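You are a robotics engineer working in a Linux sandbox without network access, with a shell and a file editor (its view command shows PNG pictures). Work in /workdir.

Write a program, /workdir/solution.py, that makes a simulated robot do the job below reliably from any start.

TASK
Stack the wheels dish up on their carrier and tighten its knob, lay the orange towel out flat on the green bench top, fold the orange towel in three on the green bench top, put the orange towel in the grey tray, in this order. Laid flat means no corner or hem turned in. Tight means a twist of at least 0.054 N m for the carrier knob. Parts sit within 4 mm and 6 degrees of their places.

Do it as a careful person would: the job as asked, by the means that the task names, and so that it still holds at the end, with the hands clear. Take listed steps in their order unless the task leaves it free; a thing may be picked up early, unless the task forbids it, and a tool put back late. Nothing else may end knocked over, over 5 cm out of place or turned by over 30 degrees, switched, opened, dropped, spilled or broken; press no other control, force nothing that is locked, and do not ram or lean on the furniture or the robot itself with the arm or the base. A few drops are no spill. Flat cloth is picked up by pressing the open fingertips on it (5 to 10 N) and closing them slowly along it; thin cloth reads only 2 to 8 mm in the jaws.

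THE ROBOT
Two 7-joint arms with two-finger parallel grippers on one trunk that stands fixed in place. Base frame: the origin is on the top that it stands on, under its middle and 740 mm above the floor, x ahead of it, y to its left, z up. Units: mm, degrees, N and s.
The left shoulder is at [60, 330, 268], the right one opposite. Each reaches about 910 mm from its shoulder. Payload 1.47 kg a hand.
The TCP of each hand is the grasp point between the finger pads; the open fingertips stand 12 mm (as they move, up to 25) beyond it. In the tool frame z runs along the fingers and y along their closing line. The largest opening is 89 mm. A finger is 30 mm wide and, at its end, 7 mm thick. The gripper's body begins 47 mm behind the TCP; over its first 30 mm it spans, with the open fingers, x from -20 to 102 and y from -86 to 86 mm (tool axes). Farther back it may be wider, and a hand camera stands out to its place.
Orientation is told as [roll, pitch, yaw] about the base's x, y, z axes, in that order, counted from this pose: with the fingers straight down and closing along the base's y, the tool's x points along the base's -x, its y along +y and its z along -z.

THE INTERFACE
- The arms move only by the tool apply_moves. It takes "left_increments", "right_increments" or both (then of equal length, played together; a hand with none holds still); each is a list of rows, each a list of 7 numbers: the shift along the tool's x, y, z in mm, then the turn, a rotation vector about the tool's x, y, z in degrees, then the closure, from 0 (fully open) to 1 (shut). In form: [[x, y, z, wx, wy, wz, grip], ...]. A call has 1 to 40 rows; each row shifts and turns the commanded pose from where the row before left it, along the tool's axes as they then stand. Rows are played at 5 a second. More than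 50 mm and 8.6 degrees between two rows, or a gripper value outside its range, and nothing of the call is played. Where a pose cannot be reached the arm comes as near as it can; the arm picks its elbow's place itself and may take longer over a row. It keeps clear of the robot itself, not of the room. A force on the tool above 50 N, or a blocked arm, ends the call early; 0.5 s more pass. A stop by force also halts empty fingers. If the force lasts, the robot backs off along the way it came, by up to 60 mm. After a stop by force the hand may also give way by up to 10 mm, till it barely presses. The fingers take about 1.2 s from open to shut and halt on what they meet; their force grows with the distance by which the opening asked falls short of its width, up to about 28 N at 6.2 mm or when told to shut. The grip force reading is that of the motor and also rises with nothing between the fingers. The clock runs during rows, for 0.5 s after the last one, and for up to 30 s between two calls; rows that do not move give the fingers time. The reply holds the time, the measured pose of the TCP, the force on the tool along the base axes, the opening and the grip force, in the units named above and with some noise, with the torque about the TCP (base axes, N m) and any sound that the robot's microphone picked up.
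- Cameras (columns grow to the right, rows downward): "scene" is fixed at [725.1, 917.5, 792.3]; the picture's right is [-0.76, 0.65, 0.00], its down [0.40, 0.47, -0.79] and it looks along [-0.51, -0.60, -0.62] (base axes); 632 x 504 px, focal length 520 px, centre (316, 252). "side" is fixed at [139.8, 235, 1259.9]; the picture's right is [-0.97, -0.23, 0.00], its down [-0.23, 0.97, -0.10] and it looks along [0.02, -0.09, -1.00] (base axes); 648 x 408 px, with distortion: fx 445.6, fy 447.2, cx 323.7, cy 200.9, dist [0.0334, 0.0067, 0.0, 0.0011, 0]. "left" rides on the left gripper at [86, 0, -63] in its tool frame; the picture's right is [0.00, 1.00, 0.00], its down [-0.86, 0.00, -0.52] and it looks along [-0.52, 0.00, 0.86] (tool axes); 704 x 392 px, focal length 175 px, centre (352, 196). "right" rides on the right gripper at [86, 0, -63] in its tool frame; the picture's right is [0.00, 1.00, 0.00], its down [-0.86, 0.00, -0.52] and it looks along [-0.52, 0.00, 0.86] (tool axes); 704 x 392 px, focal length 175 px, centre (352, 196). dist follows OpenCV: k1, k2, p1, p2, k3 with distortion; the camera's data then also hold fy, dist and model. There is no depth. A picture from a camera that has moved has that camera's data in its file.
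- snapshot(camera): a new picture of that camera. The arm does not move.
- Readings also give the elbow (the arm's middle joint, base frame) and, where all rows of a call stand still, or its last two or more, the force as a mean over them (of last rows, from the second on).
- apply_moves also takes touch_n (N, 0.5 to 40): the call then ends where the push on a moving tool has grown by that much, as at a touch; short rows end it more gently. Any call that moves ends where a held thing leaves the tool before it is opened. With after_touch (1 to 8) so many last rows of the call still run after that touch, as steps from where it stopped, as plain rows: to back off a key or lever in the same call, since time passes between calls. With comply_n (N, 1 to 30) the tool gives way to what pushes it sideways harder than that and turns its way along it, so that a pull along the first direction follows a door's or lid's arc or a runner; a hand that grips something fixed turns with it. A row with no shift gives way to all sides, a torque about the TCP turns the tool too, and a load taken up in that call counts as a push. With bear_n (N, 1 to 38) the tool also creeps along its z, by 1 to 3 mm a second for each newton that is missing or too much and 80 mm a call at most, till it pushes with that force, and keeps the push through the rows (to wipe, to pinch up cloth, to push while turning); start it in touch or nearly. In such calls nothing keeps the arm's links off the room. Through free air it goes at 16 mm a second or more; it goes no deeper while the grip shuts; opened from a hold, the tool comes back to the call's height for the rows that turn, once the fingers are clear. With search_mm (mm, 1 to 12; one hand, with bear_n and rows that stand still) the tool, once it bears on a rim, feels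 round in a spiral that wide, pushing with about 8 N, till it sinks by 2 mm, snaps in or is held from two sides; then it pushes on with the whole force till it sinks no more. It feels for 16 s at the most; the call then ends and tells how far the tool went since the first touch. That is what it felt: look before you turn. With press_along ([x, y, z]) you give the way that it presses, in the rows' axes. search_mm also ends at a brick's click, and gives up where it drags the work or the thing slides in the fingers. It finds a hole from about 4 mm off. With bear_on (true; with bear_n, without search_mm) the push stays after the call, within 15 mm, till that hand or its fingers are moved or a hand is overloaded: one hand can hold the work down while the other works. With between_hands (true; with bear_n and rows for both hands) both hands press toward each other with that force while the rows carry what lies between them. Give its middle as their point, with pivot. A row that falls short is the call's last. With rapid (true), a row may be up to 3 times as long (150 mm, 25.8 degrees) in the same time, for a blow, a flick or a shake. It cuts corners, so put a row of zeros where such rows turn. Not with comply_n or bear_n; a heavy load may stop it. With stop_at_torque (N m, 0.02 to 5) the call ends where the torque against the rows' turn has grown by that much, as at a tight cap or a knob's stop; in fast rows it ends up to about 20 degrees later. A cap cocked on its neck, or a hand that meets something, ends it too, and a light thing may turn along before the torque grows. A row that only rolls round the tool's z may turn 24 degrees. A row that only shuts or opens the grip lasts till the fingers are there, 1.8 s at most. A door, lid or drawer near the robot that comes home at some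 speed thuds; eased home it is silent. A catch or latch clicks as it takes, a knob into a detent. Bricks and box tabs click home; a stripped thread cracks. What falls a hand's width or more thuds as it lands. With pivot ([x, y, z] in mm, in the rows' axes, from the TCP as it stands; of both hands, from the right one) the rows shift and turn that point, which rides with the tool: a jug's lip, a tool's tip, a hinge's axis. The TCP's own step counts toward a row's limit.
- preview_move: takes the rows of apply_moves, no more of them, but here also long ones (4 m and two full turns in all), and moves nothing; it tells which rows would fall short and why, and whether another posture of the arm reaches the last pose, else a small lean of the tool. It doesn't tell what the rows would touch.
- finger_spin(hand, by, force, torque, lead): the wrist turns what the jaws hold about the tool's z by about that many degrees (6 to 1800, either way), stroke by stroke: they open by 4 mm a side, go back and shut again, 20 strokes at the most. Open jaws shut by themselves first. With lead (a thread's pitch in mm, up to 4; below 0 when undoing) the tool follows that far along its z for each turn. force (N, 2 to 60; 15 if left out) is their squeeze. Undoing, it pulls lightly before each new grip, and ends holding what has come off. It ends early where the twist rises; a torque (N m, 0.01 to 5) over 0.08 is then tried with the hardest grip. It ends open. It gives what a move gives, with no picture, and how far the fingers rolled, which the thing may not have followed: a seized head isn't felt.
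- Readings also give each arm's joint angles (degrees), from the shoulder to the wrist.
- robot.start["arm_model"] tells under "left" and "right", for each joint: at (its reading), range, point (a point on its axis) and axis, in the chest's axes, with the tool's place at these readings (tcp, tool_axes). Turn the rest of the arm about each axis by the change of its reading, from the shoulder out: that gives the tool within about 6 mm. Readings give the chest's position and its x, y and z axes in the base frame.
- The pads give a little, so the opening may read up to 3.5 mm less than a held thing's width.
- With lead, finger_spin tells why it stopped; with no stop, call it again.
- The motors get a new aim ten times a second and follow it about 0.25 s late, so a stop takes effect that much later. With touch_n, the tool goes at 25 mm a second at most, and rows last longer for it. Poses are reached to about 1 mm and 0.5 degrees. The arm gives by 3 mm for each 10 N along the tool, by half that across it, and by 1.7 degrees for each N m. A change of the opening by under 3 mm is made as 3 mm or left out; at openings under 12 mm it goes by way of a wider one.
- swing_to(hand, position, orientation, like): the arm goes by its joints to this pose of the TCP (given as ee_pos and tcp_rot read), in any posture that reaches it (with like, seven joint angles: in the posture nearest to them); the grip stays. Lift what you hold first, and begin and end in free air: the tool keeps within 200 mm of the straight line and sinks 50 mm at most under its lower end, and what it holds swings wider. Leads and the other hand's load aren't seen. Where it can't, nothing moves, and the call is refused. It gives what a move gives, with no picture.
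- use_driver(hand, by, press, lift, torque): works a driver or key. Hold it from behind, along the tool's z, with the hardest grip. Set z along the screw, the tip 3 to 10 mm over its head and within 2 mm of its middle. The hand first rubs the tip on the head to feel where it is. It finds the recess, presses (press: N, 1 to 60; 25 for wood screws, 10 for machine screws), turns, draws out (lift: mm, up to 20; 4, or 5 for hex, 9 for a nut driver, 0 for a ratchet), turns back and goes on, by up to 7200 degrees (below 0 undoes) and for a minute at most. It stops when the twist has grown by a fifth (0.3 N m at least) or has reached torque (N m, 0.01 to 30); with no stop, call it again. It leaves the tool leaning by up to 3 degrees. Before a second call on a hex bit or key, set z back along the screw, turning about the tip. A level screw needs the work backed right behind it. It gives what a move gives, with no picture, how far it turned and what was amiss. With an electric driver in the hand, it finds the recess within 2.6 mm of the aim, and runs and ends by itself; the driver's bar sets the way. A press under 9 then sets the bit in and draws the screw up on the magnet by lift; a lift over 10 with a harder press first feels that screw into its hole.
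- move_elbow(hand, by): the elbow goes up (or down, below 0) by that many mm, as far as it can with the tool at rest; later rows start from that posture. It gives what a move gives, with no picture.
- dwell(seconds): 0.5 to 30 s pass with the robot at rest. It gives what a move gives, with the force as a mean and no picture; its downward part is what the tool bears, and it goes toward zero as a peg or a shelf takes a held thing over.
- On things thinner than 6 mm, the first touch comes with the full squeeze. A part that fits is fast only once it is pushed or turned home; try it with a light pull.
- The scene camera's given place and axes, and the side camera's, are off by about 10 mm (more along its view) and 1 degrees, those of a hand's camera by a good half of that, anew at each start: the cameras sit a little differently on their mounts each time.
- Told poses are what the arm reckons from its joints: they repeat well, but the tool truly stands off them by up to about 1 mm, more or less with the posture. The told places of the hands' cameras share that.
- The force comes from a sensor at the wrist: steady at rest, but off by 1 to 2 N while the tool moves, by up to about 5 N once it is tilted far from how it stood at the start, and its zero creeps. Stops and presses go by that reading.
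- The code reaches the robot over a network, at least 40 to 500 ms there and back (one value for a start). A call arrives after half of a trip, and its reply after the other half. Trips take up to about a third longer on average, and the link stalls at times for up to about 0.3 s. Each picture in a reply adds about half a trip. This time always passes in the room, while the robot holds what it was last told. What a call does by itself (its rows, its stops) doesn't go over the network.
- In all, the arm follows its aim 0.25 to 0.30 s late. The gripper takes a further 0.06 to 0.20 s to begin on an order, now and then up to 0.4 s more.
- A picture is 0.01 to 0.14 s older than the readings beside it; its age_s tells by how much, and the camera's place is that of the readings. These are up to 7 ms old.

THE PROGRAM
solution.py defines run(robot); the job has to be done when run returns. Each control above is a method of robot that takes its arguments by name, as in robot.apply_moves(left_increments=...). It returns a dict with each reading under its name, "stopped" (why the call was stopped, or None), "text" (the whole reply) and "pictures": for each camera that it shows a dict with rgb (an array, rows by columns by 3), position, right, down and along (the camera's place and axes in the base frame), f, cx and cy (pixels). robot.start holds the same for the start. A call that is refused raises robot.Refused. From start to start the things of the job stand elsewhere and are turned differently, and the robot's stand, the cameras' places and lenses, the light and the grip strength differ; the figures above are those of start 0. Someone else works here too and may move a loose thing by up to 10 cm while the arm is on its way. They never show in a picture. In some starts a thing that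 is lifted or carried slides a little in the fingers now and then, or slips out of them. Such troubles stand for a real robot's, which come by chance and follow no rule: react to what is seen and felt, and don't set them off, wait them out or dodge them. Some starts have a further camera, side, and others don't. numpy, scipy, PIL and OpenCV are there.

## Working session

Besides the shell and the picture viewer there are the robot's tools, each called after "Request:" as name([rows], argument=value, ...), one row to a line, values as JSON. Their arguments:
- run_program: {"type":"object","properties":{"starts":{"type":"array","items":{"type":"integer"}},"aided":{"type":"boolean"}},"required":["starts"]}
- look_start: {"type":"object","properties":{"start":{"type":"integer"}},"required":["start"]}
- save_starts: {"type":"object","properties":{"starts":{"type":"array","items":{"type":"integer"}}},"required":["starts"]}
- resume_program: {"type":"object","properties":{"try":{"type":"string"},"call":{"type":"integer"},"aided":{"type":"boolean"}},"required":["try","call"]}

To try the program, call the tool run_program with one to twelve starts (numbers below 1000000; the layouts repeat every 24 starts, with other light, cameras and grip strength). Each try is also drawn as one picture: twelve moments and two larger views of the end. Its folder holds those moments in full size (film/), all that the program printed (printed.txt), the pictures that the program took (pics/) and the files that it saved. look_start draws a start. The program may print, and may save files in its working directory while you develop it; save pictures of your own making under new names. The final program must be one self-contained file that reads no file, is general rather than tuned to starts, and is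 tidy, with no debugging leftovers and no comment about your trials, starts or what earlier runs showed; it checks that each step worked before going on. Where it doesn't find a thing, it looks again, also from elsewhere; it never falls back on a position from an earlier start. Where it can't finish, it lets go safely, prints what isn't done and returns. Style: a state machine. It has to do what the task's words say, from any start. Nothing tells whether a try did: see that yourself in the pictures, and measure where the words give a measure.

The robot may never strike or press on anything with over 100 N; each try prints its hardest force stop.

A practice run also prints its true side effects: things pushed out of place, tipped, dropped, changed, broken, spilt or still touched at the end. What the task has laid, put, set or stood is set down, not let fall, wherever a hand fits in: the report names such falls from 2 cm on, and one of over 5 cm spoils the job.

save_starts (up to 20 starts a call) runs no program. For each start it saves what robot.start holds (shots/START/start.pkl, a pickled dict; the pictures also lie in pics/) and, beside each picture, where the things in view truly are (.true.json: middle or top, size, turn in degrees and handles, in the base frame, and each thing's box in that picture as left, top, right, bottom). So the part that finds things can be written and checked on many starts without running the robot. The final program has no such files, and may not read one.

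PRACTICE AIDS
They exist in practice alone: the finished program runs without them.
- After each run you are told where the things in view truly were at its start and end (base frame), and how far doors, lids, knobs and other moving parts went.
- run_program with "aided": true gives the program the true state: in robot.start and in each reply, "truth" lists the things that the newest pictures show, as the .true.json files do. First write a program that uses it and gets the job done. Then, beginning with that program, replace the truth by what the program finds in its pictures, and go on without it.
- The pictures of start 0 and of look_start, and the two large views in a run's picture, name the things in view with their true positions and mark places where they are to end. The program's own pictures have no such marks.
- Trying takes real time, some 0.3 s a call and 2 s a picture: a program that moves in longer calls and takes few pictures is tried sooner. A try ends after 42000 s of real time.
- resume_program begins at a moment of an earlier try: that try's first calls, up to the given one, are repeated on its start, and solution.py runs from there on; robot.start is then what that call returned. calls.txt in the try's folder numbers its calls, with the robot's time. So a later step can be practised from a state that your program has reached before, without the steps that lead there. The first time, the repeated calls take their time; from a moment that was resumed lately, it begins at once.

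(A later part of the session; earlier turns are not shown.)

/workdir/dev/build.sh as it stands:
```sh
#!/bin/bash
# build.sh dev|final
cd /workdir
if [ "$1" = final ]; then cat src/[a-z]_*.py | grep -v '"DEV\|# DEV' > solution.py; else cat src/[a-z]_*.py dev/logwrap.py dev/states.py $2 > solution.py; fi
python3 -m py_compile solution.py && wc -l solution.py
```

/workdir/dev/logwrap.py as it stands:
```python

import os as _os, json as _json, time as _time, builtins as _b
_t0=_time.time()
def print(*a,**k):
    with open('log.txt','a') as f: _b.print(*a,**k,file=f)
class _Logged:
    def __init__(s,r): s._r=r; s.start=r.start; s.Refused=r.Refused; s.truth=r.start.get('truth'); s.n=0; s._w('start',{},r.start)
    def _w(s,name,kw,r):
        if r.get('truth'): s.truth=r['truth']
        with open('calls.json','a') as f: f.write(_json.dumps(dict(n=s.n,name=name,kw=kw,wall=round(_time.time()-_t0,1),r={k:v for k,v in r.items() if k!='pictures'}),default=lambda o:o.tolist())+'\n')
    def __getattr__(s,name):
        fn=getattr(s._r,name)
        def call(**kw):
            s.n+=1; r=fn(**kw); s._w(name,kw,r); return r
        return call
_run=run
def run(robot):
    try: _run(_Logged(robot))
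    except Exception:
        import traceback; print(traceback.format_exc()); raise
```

```bash
cd /workdir; cat src/f_towel.py
```

```text
# --------------------------------------------------------------------------------- the towel

HEM_INSET = 12.0  # of a pinch, from the edge of the cloth
CREASE_AT = 115.0  # a third of the towel's length, less what the bends take up
STRIP_HANG = 240.0  # of the folded towel, held by one end
SCOOPS = ((20.0, 56.0), (-20.0, 66.0), (-25.0, 52.0), (30.0, 70.0), (10.0, 62.0))  # twist and opening, tried in turn
MOST_DRAGS = 4

# The two corners of a short hem, and by how many mm it misses lying flat (below 0 where it does).
Hem = namedtuple("Hem", "left right flaw")


def corner_hold(corner, line):
    """A hold just inside the corner, across whichever of its sides runs more nearly along the line."""
    turn = min((wrap(bearing(arm) - line, 180.0) for arm in corner.arms), key=abs)
    return Hold(corner.point + corner.inward * (17.0 if corner.merit > 0.6 else 23.0), line + turn)


def pair_merit(outline, one, two):
    """How much two corners look like the ends of one short hem."""
    line, apart = two.point - one.point, length(two.point - one.point)
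    aimed = [max(arm @ unit(way * line) for arm in corner.arms) for corner, way in ((one, 1), (two, -1))]
    steps = (one.index - two.index) % len(outline.points)
    run = Outline.STEP * min(steps, len(outline.points) - steps)
    whole = math.exp(-((apart - TOWEL_WIDTH) / 14.0) ** 2 - ((run - apart) / 25.0) ** 2)
    return (one.merit + two.merit + 0.4 * sum(aimed) + whole
            - max(run - 290.0, 0.0) / 70.0 - max(170.0 - run, 0.0) / 50.0 - max(apart - 275.0, 0.0) / 100.0)


def ends_of(oblong):
    """The middles of the two short sides, by their bearings."""
    return {end: oblong.centre + compass(end) * oblong.length / 2 for end in (oblong.angle, oblong.angle + 180.0)}


def lift_stations(station, middle, hang):
    """Stations that draw a lying cloth up over its middle without dragging it."""
    return [np.array([*(station[:2] + part * (middle - station[:2])), z, station[3], 0.94 * station[4]])
            for part, z in ((0.0, station[2] + 35.0), (0.3, 0.55 * hang), (1.0, hang + 10.0))]


def fold_shifts(way, travel):
    """Shifts that carry a crease `travel` along the way, high enough to lift the trailing layer off the rest."""
    return [np.array([*(compass(way) * run), z]) for run, z in (
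        (5.0, 25.0), (50.0, 60.0), (110.0, 92.0), (travel - 74.0, 80.0), (travel - 39.0, 57.0), (travel - 12.0, 27.0), (travel, 8.0))]


class TowelWork:
    """The states that lay the towel out, fold it and put it in the tray."""

    def __init__(self, cell):
        self.cell, self.arms = cell, cell.arms
        self.outline = self.shape = self.clasp = None
        self.lay_side = self.drag_way = 0.0
        self.lifts = self.drags = self.scoops = 0
        self.spreads = []  # how much of the towel lay open at each lift by two corners
        self.flaws = []  # by how much it missed lying flat, each time since it was laid down
        self.next_hem = np.zeros(2)  # the direction of the hem by which it is best lifted
        self.was_held_lengthwise = self.was_flat = self.is_pleated = self.is_stowed = False

    # Sensing.

    def see_towel(self):
        cell = self.cell
        if cell.towel is None:
            raise Setback("the towel is not in view")
        long_way = self.shape.angle if self.shape else 0.0
        size = (TOWEL_WIDTH, TOWEL_LENGTH / 3) if self.is_pleated else (TOWEL_LENGTH, TOWEL_WIDTH)
        for z in (245.0, 300.0):
            view = cell.look_down_on(oblong_corners(Oblong(cell.towel, long_way, *size), -30.0), z)
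            self.outline = Outline(view, cell.towel, cell.floor(cell.towel) + (6.0 if self.is_pleated else 2.0))
            moved = length(self.outline.box.centre - cell.towel)
            cell.towel, long_way = self.outline.box[:2]
            if self.outline.is_whole and moved < 90.0:
                break
        self.shape = self.outline.box
        cell.notice_moves(view)
        print("DEV outline", np.round([*cell.towel, *self.outline.box[1:], self.outline.area / 910.0]), self.outline.is_whole)

    def see_hem(self, way):
        """The short hem on that side, from right above it, where a raised edge does not look longer."""
        box = self.shape
        strip = Oblong(box.centre + compass(way) * box.length / 2, way, 0.0, box.width)
        outline = Outline(self.cell.look_down_on(oblong_corners(strip, -30.0), 170.0, ahead=75.0), box.centre)
        left, right = outline.tip(way + 45.0), outline.tip(way - 45.0)
        flaws = (TOWEL_WIDTH - 14.0 - length(left - right), outline.shortfalls(left, right).max() - 7.0,
                 outline.bluntness(way + 45.0) - 8.5, outline.bluntness(way - 45.0) - 8.5,
                 -3.0 - self.cell.clearance(resampled([left, right], 20)).min())
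        print("DEV hem", round(way), np.round(flaws))
        return Hem(left, right, max(flaws))

    def spread(self):
        """The share of the towel's area that its outline covers."""
        return self.outline.area / (TOWEL_LENGTH * TOWEL_WIDTH)

    def is_spread(self):
        """Whether the towel is nearly all open, and nearly all on the free bench."""
        return (self.spread() > 0.85 and abs(self.shape.width - TOWEL_WIDTH) < 24.0
                and self.cell.clearance(self.outline.points).min() > -25.0)

    def is_flat(self):
        """Whether all four sides are full and all four corners square. If not, the worse hem is to trail or hang."""
        ahead, behind = self.see_hem(self.drag_way), self.see_hem(self.drag_way + 180.0)
        side_flaw = TOWEL_LENGTH - 14.0 - min(length(ahead.left - behind.right), length(ahead.right - behind.left))
        self.flaws.append(max(ahead.flaw, behind.flaw, side_flaw))
        print("DEV flat", np.round([length(ahead.left - behind.right), length(ahead.right - behind.left)]), round(self.flaws[-1], 1))
        if ahead.flaw > max(behind.flaw, 0.0):
            self.drag_way += 180.0
        self.next_hem = compass(self.drag_way)
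        return self.flaws[-1] < 3.0 * (self.drags > 1) + max(self.lifts - 12, 0)

    def is_folded(self, slack):
        """Whether the outline is that of the towel folded in three."""
        box = self.outline.box
        print("DEV shape", np.round(box[2:]), round(self.outline.area / (box.length * box.width), 3))
        return (max(abs(box.length - TOWEL_WIDTH), abs(box.width - TOWEL_LENGTH / 3)) < slack
                and self.outline.area > (box.length - slack / 2) * (box.width - slack / 2))

    def hangs_by_one_hand(self):
        return bool(self.clasp) and len(self.clasp.holds) == 2 and sum(map(self.arms.holds, HANDS)) == 1

    def may_stow_again(self):
        return isinstance(self.clasp, Scoop) and self.clasp.is_holding() and len(self.clasp.ways_tried) < 4

    # Planning.

    def is_worth_smoothing(self):
        """Whether the towel lies open, and has no gross flaw that the last drag left as it was."""
        is_stubborn = len(self.flaws) > 1 and self.flaws[-1] > 10.0 and abs(self.flaws[-1] - self.flaws[-2]) < 6.0
        return self.is_spread() and self.drags < MOST_DRAGS and not is_stubborn and not self.was_held_lengthwise

    def idle_lifts(self):
        """How many lifts in a row have not opened the towel any further."""
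        gains = [spread > max(self.spreads[:index], default=0.0) + 0.03 for index, spread in enumerate(self.spreads)]
        return gains[::-1].index(True)

    def corner_pairs(self):
        """(merit, clasp) for the pairs of corners that look most like the ends of a short hem."""
        corners, change = self.outline.corners(), 0.2 + 0.3 * min(self.idle_lifts() + len(self.flaws), 2)
        pairs = sorted(((pair_merit(self.outline, one, two) + change * self.next_hem @ unit(one.point + two.point - 2 * self.cell.towel),
                         one, two) for one, two in product(corners, corners)
                        if length(one.point - two.point) > 140.0 and abs(wrap(bearing(one.point - two.point) - 90.0)) < 100.0),
                       key=lambda pair: -pair[0])
        for merit, one, two in pairs[:5]:
            line = bearing(one.point - two.point)
            yield merit, plan_clasp(self.cell, {"left": corner_hold(one, line), "right": corner_hold(two, line)})

    def long_sides(self):
        """(merit, clasp) for the long sides. One that is turned in runs less straight, and falls open if it hangs."""
        box, outline = self.shape, self.outline
        for way in (box.angle + 90.0, box.angle - 90.0):
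            bend = outline.shortfalls(outline.tip(way + 45.0), outline.tip(way - 45.0))[2:-2].std()
            for clasp in self.hem_clasps(Oblong(box.centre, way, box.width, box.length), way + 180.0, 16.0, (25.0, 45.0)):
                yield 5.0 + 0.8 * self.next_hem @ compass(way) - 0.3 * min(bend, 4.0), clasp

    def choose_clasp(self):
        """A short hem; a long side where that has not helped; a single corner where nothing else has."""
        cell, idle, spread = self.cell, self.idle_lifts(), self.spread()
        options = [(0.5 * corner.merit, plan_clasp(cell, {hand: corner_hold(corner, bearing(corner.inward) + 90.0)}))
                   for corner in self.outline.corners() for hand in HANDS]
        options += [(-0.5, plan_clasp(cell, {hand: Hold(cell.towel, 90.0)})) for hand in HANDS]
        if idle < (2 if spread < 0.65 else 7):
            options += self.corner_pairs()
        if idle in (1, 2, 5) and 0.65 < spread < 0.94 and self.shape.length > TOWEL_LENGTH - 36.0:
            options += self.long_sides()
        print("DEV corners", idle, [(round(merit, 1), round(clasp.score)) for merit, clasp in options if len(clasp.holds) == 2])
        return max(options, key=lambda pair: pair[0] + 0.012 * pair[1].score + 0.03 * min(pair[1].score + 35.0, 0.0))[1]

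    def inside_hem(self, point, inward, inset):
        """The point on the line through the given one that lies `inset` inside the outline."""
        line = point + np.outer(np.arange(-20.0, 45.0), compass(inward))
        return next((place for place in line if self.outline.depth(place) >= 0.0), point) + inset * compass(inward)

    def hem_clasps(self, box, inward, inset, margins, onward=()):
        """Two-handed clasps of the hem from which `inward` leads over the cloth, each margin in from its ends."""
        middle = box.centre - compass(inward) * box.length / 2
        for hem in (hem for hem in (wrap(inward + 90.0), wrap(inward - 90.0)) if abs(wrap(hem - 90.0)) < 110.0):
            for margin in margins:
                ends = {hand: middle + SIDE[hand] * compass(hem) * (box.width / 2 - margin) for hand in HANDS}
                clasp = plan_clasp(self.cell, {hand: Hold(self.inside_hem(ends[hand], inward, inset), hem) for hand in HANDS}, onward)
                clasp.score -= 0.3 * (margin - margins[0])
                yield clasp

    def free_run(self, box, way, most):
        """How far, up to `most`, the towel can move this way and stay clear of things."""
        hem, runs = resampled(oblong_corners(box._replace(angle=way))[:2], 20), np.arange(5.0, most + 1.0, 5.0)
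        least = min(14.0, self.cell.clearance(hem).min() - 3.0)
        clear = self.cell.clearance(hem + runs[:, None, None] * compass(way)).min(1) > least
        return runs[np.logical_and.accumulate(clear)].max(initial=0.0)

    def lay_options(self, site):
        """(merit, way, stations) for laying the hanging towel on the site, best with room to drag it back."""
        hem, span = self.clasp.station[3:]
        ends = hem + wrap(site.angle + 90.0 - hem, 180.0) + np.array([-180.0, 0.0, 180.0])
        for end in ends[(np.abs(wrap(ends - 90.0)) < 112.0) & (np.abs(ends - hem) <= 180.0)] if span else ends:
            for merit, way in ((0.0, end + self.lay_side), (-40.0, end - self.lay_side)):
                for beyond in {0.0, self.free_run(site, way, 45.0 - self.free_run(site, way + 180.0, 25.0))}:
                    lay = lay_stations(site.centre + beyond * compass(way), way, end, span, site.length)
                    stations = [*approach(self.clasp, self.clasp.station, lay[0], site.length), *lay]
                    yield merit + 0.2 * beyond + self.clasp.plan(stations)[0], way, stations

    def choose_lay(self):
        """(site, way, stations); a poorer site is weighed only while it could still win."""
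        size = (TOWEL_WIDTH, TOWEL_LENGTH) if self.was_held_lengthwise else (TOWEL_LENGTH, TOWEL_WIDTH)
        best = (-math.inf,)
        for score, site in sorted(lay_sites(self.cell, *size), key=lambda pair: -pair[0]):
            if score - 8.0 > best[0]:
                merit, way, stations = max(self.lay_options(site), key=lambda option: option[0])
                best = max(best, (score + merit, site, way, stations), key=lambda option: option[0])
        return best[1:]

    def drag_option(self, way):
        """(run, clasp) for drawing the towel along this way by the hem on that side."""
        clasp = max(self.hem_clasps(self.shape, way + 180.0, 30.0, (30.0, 50.0)), key=lambda clasp: clasp.score)
        return clasp.slide_range(way, self.free_run(self.shape, way, 45.0)) * (clasp.score > -70.0), clasp

    def scoop_options(self, edges):
        """Every way to scoop at these edges, each given under its bearing from the strip."""
        return [Scoop(self.cell, hand, edges[end], end, side, *SCOOPS[self.scoops % len(SCOOPS)])
                for hand, end, side in product(HANDS, edges, (-1.0, 1.0))]

    def stow_option(self, scoop, start, way):
        """(merit, stations to the tray, stations into it) for laying the hanging strip down along this way.

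        Its tail is drawn over the tray's rim, which keeps it from tucking under. The fingertips stay
        just off the tray's floor, which they would drag along.
        """
        cell, ahead = self.cell, azimuth(scoop.hand, self.cell.tray.centre) - scoop.to_hem[scoop.hand]
        lay = lay_stations(cell.tray.centre + 7.0 * compass(way), way, ahead + wrap(way - ahead), 0.0, TOWEL_WIDTH, scoop.gathered, 56.0)
        lay[:, 2] += np.where(lay[:, 2] > 20.0, TRAY_HEIGHT, TRAY_FLOOR + 2.0)
        lay = np.insert(lay, -1, raised(lay[-1], 7.0), axis=0)
        there = [*approach(scoop, start, lay[0], STRIP_HANG), raised(lay[0], 20.0)]
        cramped = 0.1 * max(-cell.bench.margin(lay[0]), 0.0) + 0.5 * max(110.0 - length(lay[0, :2] - cell.carrier), 0.0)
        return scoop.plan([start, *there, *lay])[0] - cramped - 0.02 * abs(lay[0, 3] - start[3]), there, lay

    def stow_way(self, scoop):
        """(merit, way) of the better direction in which to lay the strip into the tray."""
        start, angle = lift_stations(scoop.station, self.shape.centre, STRIP_HANG)[-1], self.cell.tray.angle
        return max((self.stow_option(scoop, start, way)[0] - 60.0 * sum(abs(wrap(way - tried)) < 90.0 for tried in scoop.ways_tried), way)
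                   for way in (angle, angle + 180.0))

    # States.

    def check_towel(self):
        self.see_towel()
        self.is_pleated = self.is_pleated and self.is_folded(36.0 if self.scoops else 28.0)
        if self.is_pleated:
            return State.SCOOP_TOWEL
        self.drag_way += wrap(self.shape.angle - self.drag_way, 180.0)
        self.was_flat = self.is_spread() and self.is_flat()
        if self.was_flat and self.drags:
            return State.FOLD_TOWEL
        return State.SMOOTH_TOWEL if self.is_worth_smoothing() else State.LIFT_TOWEL

    def lift_towel(self):
        """Lift the towel by its corners and let it hang out."""
        self.spreads.append(self.spread())
        clasp = self.clasp = self.choose_clasp()
        self.lifts += 1
        self.spreads *= len(clasp.holds) == 2
        self.lay_side = math.copysign(90.0, wrap(bearing(clasp.station[:2] - self.cell.towel) - clasp.station[3]))
        if not clasp.take(self.outline):
            return State.CHECK_TOWEL
        clasp.carry(lift_stations(clasp.station, self.cell.towel, TOWEL_LENGTH))
        if len(clasp.holds) == 2:
            clasp.stretch()
        if not clasp.is_holding():
            raise Setback("the towel slipped out")
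        return State.LAY_TOWEL

    def lay_towel(self):
        """Lay the hanging towel down on a free place, with the same side up as it was taken."""
        if not self.clasp.is_holding():
            self.clasp = self.clasp.remaining()
            self.cell.go(self.clasp.poses)
        self.was_held_lengthwise = self.clasp.station[4] > TOWEL_WIDTH
        site, way, stations = self.choose_lay()
        print("DEV site", np.round([*site.centre, site.angle, self.clasp.station[4]]))
        print("DEV side", "same" if abs(way - stations[-1][3] - self.lay_side) < 1 else "flip", round(way))
        self.clasp.carry(stations)
        self.clasp.let_go()
        self.cell.towel, self.shape, self.next_hem = site.centre, site, compass(way + 180.0)
        self.drag_way, self.drags, self.flaws = way + 180.0, 0, []
        return State.CHECK_TOWEL

    def smooth_towel(self):
        """Draw the towel along the bench by one hem, under the fingertips, so that the rest pulls straight."""
        way = self.drag_way
        run, clasp = self.drag_option(way)
        if run < 25.0 and not self.was_flat and self.drag_option(way + 180.0)[0] > run:
            way += 180.0
            run, clasp = self.drag_option(way)
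        print("DEV drag", round(way), run, round(clasp.score))
        if run < 15.0:
            return State.FOLD_TOWEL if self.was_flat else State.LIFT_TOWEL
        if clasp.press(self.outline, 16.0, 4.5):
            clasp.slide(run * compass(way))
        self.drags += 1
        return State.CHECK_TOWEL

    def fold_towel(self):
        """Pinch up a crease a third of the way along and carry it to the far hem, which pleats the towel in three."""
        shape, options, self.scoops = self.shape, [], 0
        for way in (shape.angle, shape.angle + 180.0):
            strip = Oblong(shape.centre + compass(way) * TOWEL_LENGTH / 3, way + 90.0, TOWEL_WIDTH, TOWEL_LENGTH / 3)
            in_reach = max(scoop.score for scoop in self.scoop_options(ends_of(strip)))
            shifts = fold_shifts(way, shape.length - CREASE_AT - 12.0)
            for clasp in self.hem_clasps(shape, way, CREASE_AT, (25.0, 45.0, 60.0), shifts[2::2]):
                clasp.wrists, stations = Clasp.UNTWISTED, [shifted(clasp.station, by) for by in shifts]
                options.append((clasp.score + clasp.plan(stations)[0] + 0.5 * in_reach, clasp, stations, strip))
        _, clasp, stations, strip = max(options, key=lambda option: option[0])
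        print("DEV fold", round(strip.angle - 90), round(clasp.score), round(clasp.station[4]))
        if clasp.take(self.outline):
            clasp.carry(stations, step=16.0)
            clasp.let_go()
            self.cell.towel, self.shape, self.is_pleated = strip.centre, strip, True
        return State.CHECK_TOWEL

    def scoop_towel(self):
        """Take the folded towel by one end and let it hang."""
        cell, shape = self.cell, self.shape
        if not self.scoops:
            cell.look_at_tray()
        edges = {end: self.inside_hem(edge, end + 180.0, 0.0) for end, edge in ends_of(shape).items()}
        scoop = self.clasp = max(self.scoop_options(edges), key=lambda scoop: scoop.score + self.stow_way(scoop)[0])
        print("DEV stow", scoop.hand, round(scoop.station[3]), round(scoop.score), np.round(self.stow_way(scoop)))
        self.scoops += 1
        if not scoop.take(self.outline):
            return State.CHECK_TOWEL
        high = lift_stations(scoop.station, shape.centre, STRIP_HANG)[1:]
        scoop.go_on_from_here()
        scoop.carry(high, step=24.0)
        if not scoop.is_holding():
            raise Setback("a layer of the towel slipped out")
        return State.STOW_TOWEL

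    def stow_towel(self):
        """Bring the hanging strip to the tray, see that the tray is still there, and lay the strip into it."""
        cell, scoop = self.cell, self.clasp
        scoop.go_on_from_here()
        way = self.stow_way(scoop)[1]
        scoop.ways_tried.append(way)
        scoop.carry(self.stow_option(scoop, scoop.station, way)[1])
        cell.notice_moves(cell.look(scoop.hand))
        way += wrap(cell.tray.angle - way, 180.0)
        scoop.carry(self.stow_option(scoop, scoop.station, way)[2], step=20.0)
        scoop.let_go(lean=scoop.poses[scoop.hand][4:])
        cell.towel = cell.tray.centre
        return State.CHECK_TRAY

    def check_tray(self):
        cell = self.cell
        self.outline = Outline(cell.look_at_tray(), cell.towel, TRAY_FLOOR + 6.0)
        self.is_stowed = self.is_folded(36.0) and tray_outline(cell.tray).gap(self.outline.points).max() < 1.0
        print("DEV outline", np.round([*self.outline.box.centre, *self.outline.box[1:], self.outline.area / 910.0]), self.is_stowed)
        return State.DONE if self.is_stowed else State.CHECK_TOWEL
```

```bash
cd /workdir; cat src/e_cloth.py
```

```text
# ---------------------------------------------------------------------------- handling cloth

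TIP = (0.0, 0.0, tip_length(0.0))
PINCH_OPENING, PINCH_FORCE = 34.0, 6.5
SCOOP_TRIAL = (25.0, 65.0)  # how far a scooped end is drawn back and up, to see that it all comes along

# Where a hand pinches the cloth, and the bearing of the hem there, from the right hand to the left.
Hold = namedtuple("Hold", "point hem")

# A station is [x, y, z, bearing, span]: the middle between the fingertips that hold a hem, the
# bearing from the right hand to the left, and their distance, which is 0 for a single hand.


def pinch_options(hand, hold, floor, blocks, onward):
    """The best poses, with their scores, in which the fingers stand on the cloth and close across its hem.

    The hand is to have room there, above there, and after each of the `onward` shifts.
    """
    side, twist, tilt = (grid.ravel() for grid in np.meshgrid(
        (0.0, 180.0), np.arange(-60.0, 61.0, 15.0), np.arange(-30.0, 31.0, 7.5)))
    ahead = azimuth(hand, hold.point)
    heading = ahead + wrap(hold.hem + 90.0 - 90.0 * SIDE[hand] + side + twist - ahead)
    edge = TIP + np.outer(np.sign(tilt), (9.0, 0.0, 0.0))
    poses = pose_holding(at_height(hold.point, floor), edge, heading, compass(heading) * tilt[:, None])
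    rooms = Body(hand, np.stack([poses, raised(poses, 60.0), *(shifted(poses, by) for by in onward)]), PINCH_OPENING).room(blocks)
    scores = (np.minimum(rooms[:2].min(0) - 15.0, 0.0) + 10.0 * np.minimum(rooms[:2].min(0) - 3.0, 0.0)
              + 0.5 * np.minimum(rooms.min(0), 0.0) - 0.2 * np.abs(twist) - 0.4 * np.abs(tilt) - side / 45.0)
    best = np.argsort(-scores)[:30]
    return poses[best], scores[best]


def pinch_doubt(cell, point):
    """What speaks against a pinch here: the bench's edge, a rigid thing between the jaws, earlier misses."""
    straddled = PINCH_OPENING / 2 + 8.0 - min((block.gap(point) for block in cell.blocks()), default=math.inf)
    return 2.0 * max(18.0 - cell.bench.margin(point), 0.0) + 300.0 * (straddled > 0.0) + 15.0 * cell.misses_at(point) ** 2


def plan_clasp(cell, holds, onward=()):
    """The best clasp for these holds; its score is 0 at best."""
    options = {hand: pinch_options(hand, hold, cell.floor(hold.point), cell.blocks(), onward) for hand, hold in holds.items()}
    doubt = sum(pinch_doubt(cell, hold.point) for hold in holds.values())
    if len(holds) == 1:
        (hand, (poses, scores)), = options.items()
        return Clasp(cell, holds, {hand: poses[0]}, scores[0] - doubt)
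    (left, left_scores), (right, right_scores) = options["left"], options["right"]
    gaps = Body("left", left[:, None], PINCH_OPENING).gap_to(Body("right", right[None], PINCH_OPENING))
    scores = left_scores[:, None] + right_scores + 2.0 * np.minimum(gaps + 8.0, 0.0)
    row, column = np.unravel_index(scores.argmax(), scores.shape)
    return Clasp(cell, holds, {"left": left[row], "right": right[column]}, scores.max() - doubt)


def cheapest_chain(costs, options, start):
    """The index of one option for each step, so that their costs and the changes between them are least."""
    changes = 0.004 * length(options[:, None] - options) ** 2
    total, came_from = costs[0] + 0.004 * length(options - start) ** 2, []
    for cost in costs[1:]:
        sums = total[:, None] + changes
        came_from.append(sums.argmin(0))
        total = sums.min(0) + cost
    chain = [total.argmin()]
    for links in reversed(came_from):
        chain.append(links[chain[-1]])
    return chain[::-1]


def closely_spaced(stations, step=45.0):
    """The stations after the first, with more between those that lie far apart."""
    stations = np.asarray(stations, float)
    counts = np.ceil(np.abs(np.diff(stations, axis=0) * [1, 1, 1, 3, 0.5]).max(1) / step + 1e-6).astype(int)
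    return np.concatenate([resampled(stations[index:index + 2], count + 1)[1:] for index, count in enumerate(counts)])


class Clasp:
    """One hand or both holding a hem."""

    WRISTS = np.array([(twist, x, y) for twist in range(-75, 76, 25) for x in range(-48, 49, 12)
                       for y in range(-48, 49, 12) if math.hypot(x, y) < 55], float)
    UNTWISTED = WRISTS[WRISTS[:, 0] == 0.0]
    LEAST_SPAN = WRIST_SPAN[0]

    def __init__(self, cell, holds, poses, score=0.0):
        self.cell, self.arms, self.holds, self.poses, self.score = cell, cell.arms, holds, dict(poses), score
        self.wrists = self.WRISTS  # the twists and leans to choose from while carrying
        tips = np.array([point_on(poses[hand], TIP) for hand in HANDS if hand in poses])
        line = tips[0, :2] - tips[-1, :2]
        hem = bearing(line) if len(holds) == 2 else next(iter(holds.values())).hem
        self.station = np.array([*tips.mean(0), hem, length(line)])
        self.to_hem = {hand: poses[hand][3] - hem - wrap(hold.hem - hem) for hand, hold in holds.items()}

    def plan(self, stations):
        """(score, path of each hand) through the stations, with the wrists turned aside no more than needed."""
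        stations = closely_spaced([self.station, *stations])
        steps, twists, leans = np.arange(len(stations)), self.wrists[:, 0], self.wrists[:, 1:]
        unease = 0.05 * np.abs(twists) + (0.06 + 0.3 * (stations[:, 2:3] < 40.0)) * length(leans)
        poses, bodies, rooms, paths, scores = {}, {}, {}, {}, {}
        for hand in self.holds:
            tips = stations[:, :3] + np.pad(SIDE[hand] * stations[:, 4:] / 2 * compass(stations[:, 3]), ((0, 0), (0, 1)))
            poses[hand] = pose_holding(tips[:, None], TIP, stations[:, 3:4] + self.to_hem[hand] + twists, leans)
            bodies[hand] = Body(hand, poses[hand], PINCH_OPENING)
            rooms[hand] = np.minimum(bodies[hand].room(self.cell.blocks()), bodies[hand].span - self.LEAST_SPAN)
        for hand in (2 * list(self.holds))[:2 * len(self.holds) - 1]:
            room, start = rooms[hand], self.poses[hand][3:] - (self.station[3] + self.to_hem[hand], 0.0, 0.0)
            if OTHER[hand] in paths:
                other = Body(OTHER[hand], paths[OTHER[hand]][:, None], PINCH_OPENING)
                room = np.minimum(room, bodies[hand].gap_to(other) + 10.0)
            chain = cheapest_chain(unease + np.maximum(12.0 - room, 0.0), self.wrists, start)
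            paths[hand] = poses[hand][steps, chain]
            scores[hand] = min(room[steps, chain].min() - 8.0, 0.0) - unease[steps, chain].mean()
        return sum(scores.values()), paths

    def carry(self, stations, step=28.0):
        score, paths = self.plan(stations)
        print("DEV carry", round(score, 1), np.round(stations[-1]))
        if score < -70.0:
            raise Setback("there is no clear way for the towel")
        if len(paths) == 1:
            self.cell.make_way(*next(iter(paths.items())))
        stopped = self.arms.follow(paths, step=step)
        if stopped or any(length(self.arms.pose(hand) - path[-1]) > 22.0 for hand, path in paths.items()):
            raise Setback(stopped or "an arm fell short with the towel")
        self.station, self.poses = np.array(stations[-1], float), {hand: path[-1] for hand, path in paths.items()}

    def shift(self, *shifts, **how):
        """Move the hands alike, by each of the shifts from where they are."""
        return self.arms.follow({hand: [shifted(self.arms.aim[hand], by) for by in shifts] for hand in self.holds}, **how)

    def is_holding(self):
        return all(self.arms.holds(hand) for hand in self.holds)

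    def press(self, outline, opening, force):
        """Set the fingertips on the cloth; tell whether it still lay there."""
        cell, arms, misses = self.cell, self.arms, self.cell.missed_pinches
        cell.missed_pinches = misses + [hold.point for hold in self.holds.values()]  # until the hands have got there
        cell.go({hand: raised(pose, 60.0) for hand, pose in self.poses.items()}, opening=opening)
        hand = next(iter(self.holds))
        if not outline.is_still_in(cell.look(hand), self.holds[hand].point):
            return False
        arms.aim.update({hand: arms.pose(hand) for hand in self.holds})
        stopped = arms.follow({hand: [raised(pose, 24.0), pose] for hand, pose in self.poses.items()}, step=(18.0, 4.0))
        if stopped:
            raise Setback(stopped)
        self.bear_down(force)
        cell.missed_pinches = misses
        print("DEV pinch", [pose.round() for pose in self.poses.values()])
        return True

    def bear_down(self, force):
        arms = self.arms
        for _ in range(5):
            lack = {hand: force - arms.force(hand)[2] for hand in self.holds}
            if max(map(abs, lack.values())) < 2.0:
                break
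            arms.follow({hand: [raised(arms.aim[hand], -0.3 * lack[hand])] for hand in self.holds})

    def take(self, outline):
        """Press the open fingertips on the cloth and close them; tell whether every hand has it."""
        if not self.press(outline, PINCH_OPENING, PINCH_FORCE):
            return False
        self.shift(*[(0.0, 0.0)] * 5, opening=[*np.linspace(PINCH_OPENING, 14.0, 4)[1:], 0.0, 0.0])
        print("DEV widths", [self.arms.width(hand) for hand in self.holds])
        self.cell.missed_pinches += [hold.point for hand, hold in self.holds.items() if not self.arms.holds(hand)]
        if not self.is_holding():
            self.let_go()
        return self.is_holding()

    def slide_range(self, way, most):
        """How far, up to `most`, the hands have room to slide this way."""
        runs = np.arange(0.0, most + 1.0, 5.0)
        shifts = np.pad(np.outer(runs, compass(way)), ((0, 0), (0, 4)))
        room = np.min([Body(hand, pose + shifts, 16.0).room(self.cell.blocks()) for hand, pose in self.poses.items()], axis=0)
        return runs[np.logical_and.accumulate(room >= min(room[0], 3.0))].max()

    def slide(self, by):
        """Slide the fingertips along the bench, parting a little, and lift them off."""
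        apart = 4.0 * compass(self.station[3])
        goals = {hand: [shifted(self.arms.aim[hand], by + SIDE[hand] * apart)] for hand in self.holds}
        self.arms.follow(goals, step=5.0, touch_n=20.0)
        self.shift((0.0, 0.0), (0.0, 0.0, 70.0), step=20.0)

    def stretch(self):
        """Part the hands until the hem between them is just taut."""
        arms, outward = self.arms, compass(self.station[3]) / 2
        arms.follow({hand: [shifted(arms.aim[hand], SIDE[hand] * outward * (TOWEL_LENGTH - self.station[4]))] for hand in HANDS},
                    step=3.0, touch_n=2.0)
        self.poses = dict(arms.aim)
        self.station[4] = length(point_on(self.poses["left"], TIP) - point_on(self.poses["right"], TIP)) - 4.0

    def let_go(self):
        self.shift((0.0, 0.0), (0.0, 0.0), (0.0, 0.0, 70.0), opening=PINCH_OPENING, step=25.0)

    def remaining(self):
        """The clasp of those hands that still hold the cloth, as they stand now."""
        arms = self.arms
        poses = {hand: arms.aim[hand] for hand in self.holds if arms.holds(hand)}
        return Clasp(self.cell, {hand: Hold(pose[:2], pose[3] - self.to_hem[hand]) for hand, pose in poses.items()}, poses)


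class Scoop(Clasp):
    """One hand taking all layers at the end of a folded strip: the inner finger pins them down, and the
    outer one sweeps in along the bench from beyond their edge."""

    WRISTS = Clasp.UNTWISTED
    LEAST_SPAN = WRIST_SPAN[0] + 65.0  # sweeping the end out again may bring the wrist that much nearer
    ALL_LAYERS = (5.2, 8.7)  # in the jaws; with more, a loop props them and the lower layers fall out

    def __init__(self, cell, hand, edge, end, side, twist, opening):
        """`end` is the bearing from the strip to its `edge`; `side` tells which finger is the inner one."""
        self.hand, self.edge, self.side, self.opening, outward = hand, edge, side, opening, compass(end + twist)
        self.ways_tried = []  # of laying it down
        beyond = edge + (4.0 + 15.0 * abs(compass(twist)[1])) * compass(end)
        pin = at_height(beyond - opening * outward, cell.floor(edge) + 3.0)
        self.gathered = (edge - pin[:2]) @ compass(end)
        heading = azimuth(hand, pin) + wrap(end + twist - 90.0 * side - azimuth(hand, pin))
        pose = pose_holding(pin, self.inner_tip(opening), heading, self.dip(opening) * outward)
        room = Body(hand, np.stack([pose, raised(pose, 60.0)]), opening).room(cell.blocks()).min()
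        score = min(room - 15.0, 0.0) + 10.0 * min(room - 3.0, cell.bench.margin(beyond) - 18.0, 0.0)
        super().__init__(cell, {hand: Hold(edge, end)}, {hand: pose}, score - 15.0 * cell.misses_at(edge) ** 2)
        self.station[:3] = pin

    def inner_tip(self, opening):
        return 0.0, self.side * opening / 2, tip_length(opening)

    @staticmethod
    def dip(opening):
        """The lean that keeps the outer fingertip on the bench while the inner one stands on the layers."""
        return min(math.degrees(4.0 / (opening + 7.0)), 8.0)

    def sweep(self, openings, lean=(0.0, 0.0)):
        """Move the jaws through these openings with the inner fingertip at rest."""
        aim = self.arms.aim[self.hand]
        pin, outward = point_on(aim, self.inner_tip(max(self.arms.opening[self.hand], 7.0))), compass(aim[3] + 90.0 * self.side)
        poses = [pose_holding(pin, self.inner_tip(width), aim[3], lean + self.dip(width) * outward) for width in np.maximum(openings, 7.0)]
        self.arms.move(self.hand, *poses, opening=openings)

    def is_holding(self):
        return self.arms.holds(self.hand) and self.ALL_LAYERS[0] < self.arms.width(self.hand) < self.ALL_LAYERS[1]

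    def take(self, outline):
        """Scoop the end up and lift it a little; put it back unless all its layers come along."""
        if not self.press(outline, self.opening, 7.0):
            return False
        self.sweep([*np.arange(self.opening - 4.0, 13.0, -4.0), 0.0, 0.0])
        shut = self.poses[self.hand] = self.arms.aim[self.hand]
        print("DEV scoop", self.arms.width(self.hand))
        if self.is_holding():
            self.shift((*(-SCOOP_TRIAL[0] * compass(self.station[3])), SCOOP_TRIAL[1]), step=16.0)
            print("DEV scoop", self.arms.width(self.hand))
        if self.is_holding() and not self.left_a_layer():
            return True
        self.arms.move(self.hand, raised(shut, 2.0), step=16.0)
        self.let_go(self.opening + 8.0)
        return False

    def go_on_from_here(self):
        pose = self.poses[self.hand] = self.arms.aim[self.hand]
        self.station = np.array([*point_on(pose, TIP), pose[3] - self.to_hem[self.hand], 0.0])

    def left_a_layer(self):
        """Whether cloth still lies on the bench where the lifted end was."""
        view = self.cell.look(self.hand)
        places = self.edge + turned(level_grid((-14.0, -40.0), (-5.0, 41.0), 4.0, 0.0).reshape(-1, 3)[:, :2], self.station[3])
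        points = np.column_stack([places, np.full(len(places), self.cell.floor(self.edge))])
        print("DEV left", view.sample(view.towel_mask(), points, 0.0).mean().round(2), self.cell.robot.n)
        return view.sample(view.towel_mask(), points, 0.0).mean() > 0.8

    def let_go(self, opening=54.0, lean=(0.0, 0.0)):
        """Sweep the gathered end out flat again and lift the fingers off."""
        self.sweep([*np.arange(16.0, opening, 8.0), opening], lean)
        self.shift((0.0, 0.0, 70.0), step=25.0)


def lay_stations(centre, way, hem, span, hang, gathered=27.0, drag=24.0):
    """Stations that lay a hanging cloth down round the centre, the hands going the given way.

    So much of its length is `gathered` in the jaws, and by `drag` it is drawn along once it lies.
    """
    profile = np.array([(0.0, 1.08, drag + 36.0), (0.0, 1.01, drag + 30.0), (0.21, 0.9, drag), (0.36, 0.8, drag), (0.6, 0.6, drag),
                        (0.78, 0.42, drag), (0.93, 0.18, drag), (1.0, 0.06, 24.0), (1.0, 0.012, 0.0)])
    laid, hanging, still_to_drag = profile.T
    places = centre + np.outer(laid * (hang - gathered) - still_to_drag - hang / 2, compass(way))
    return np.column_stack([places, hanging * (hang - gathered), np.broadcast_to((hem, span), places.shape)])


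def approach(clasp, start, goal, hang):
    """Stations that bring a hanging cloth from one station to above another, clear of tray and carrier."""
    stations = resampled([start, goal], 9)
    if len(clasp.holds) == 1:
        stations[1:-1, :2] = [within_reach(*clasp.holds, station, 290.0, math.inf) for station in stations[1:-1]]
    near = [Block(station[:2], 0.0, 0.0, (station[4] / 2 + 45.0, 45.0), station[3]).gap(clasp.cell.carrier) < WHEEL_RADIUS
            for station in stations]
    stations[1:-1, 2] = hang + np.where(np.convolve(near, np.ones(5), "same")[1:-1] > 0, STACK_TOP, TRAY_HEIGHT)
    return [np.array([*start[:2], stations[1, 2] / 2 + start[2] / 2, *start[3:]]), *stations[1:-1:2]]


def lay_sites(cell, hang, span):
    """(score, site): the best free place to lay the towel in each of three ranges of directions,
    clear of things and with its corners in easy reach."""
    pitch, sites = 5.0, []
    grid = level_grid((-50.0, -560.0), (600.0, 620.0), pitch, 0.0)[..., :2]
    clearance, around = cell.clearance(grid).astype(np.float32), level_grid((-210, -210), (211, 211), pitch, 0.0)
    for angle in np.arange(-80.0, 81.0, 5.0):
        shape = Block((0.0, 0.0), 0.0, 0.0, (hang / 2, span / 2), angle).gap(around) < pitch / 2
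        free = cv2.erode(clearance, shape.astype(np.uint8), borderValue=-100.0)
        score = 0.6 * np.minimum(free, 50.0) + 2.5 * np.minimum(free, 18.0) - 0.1 * abs(angle) - 0.01 * length(grid - cell.towel)
        for hand, corner in zip(2 * HANDS, oblong_corners(Oblong(0.0, angle, hang, span), 15.0)):
            own, other, trunk, carrier = (length(grid + corner - place[:2]) for place in (
                SHOULDER[hand], SHOULDER[OTHER[hand]], np.zeros(2), cell.carrier))
            strains = (260.0 - own, own - 620.0, 240.0 - other, 170.0 - trunk, 150.0 - carrier)
            score -= 0.003 * sum(np.maximum(strain, 0.0) ** 2 for strain in strains)
        sites.append((score.max(), Oblong(grid.reshape(-1, 2)[score.argmax()], angle, hang, span)))
    return [max(sites[first:first + 11], key=lambda site: site[0]) for first in (0, 11, 22)]
```

```bash
cd /workdir; dev/build.sh dev
```

```text
2370 solution.py
```

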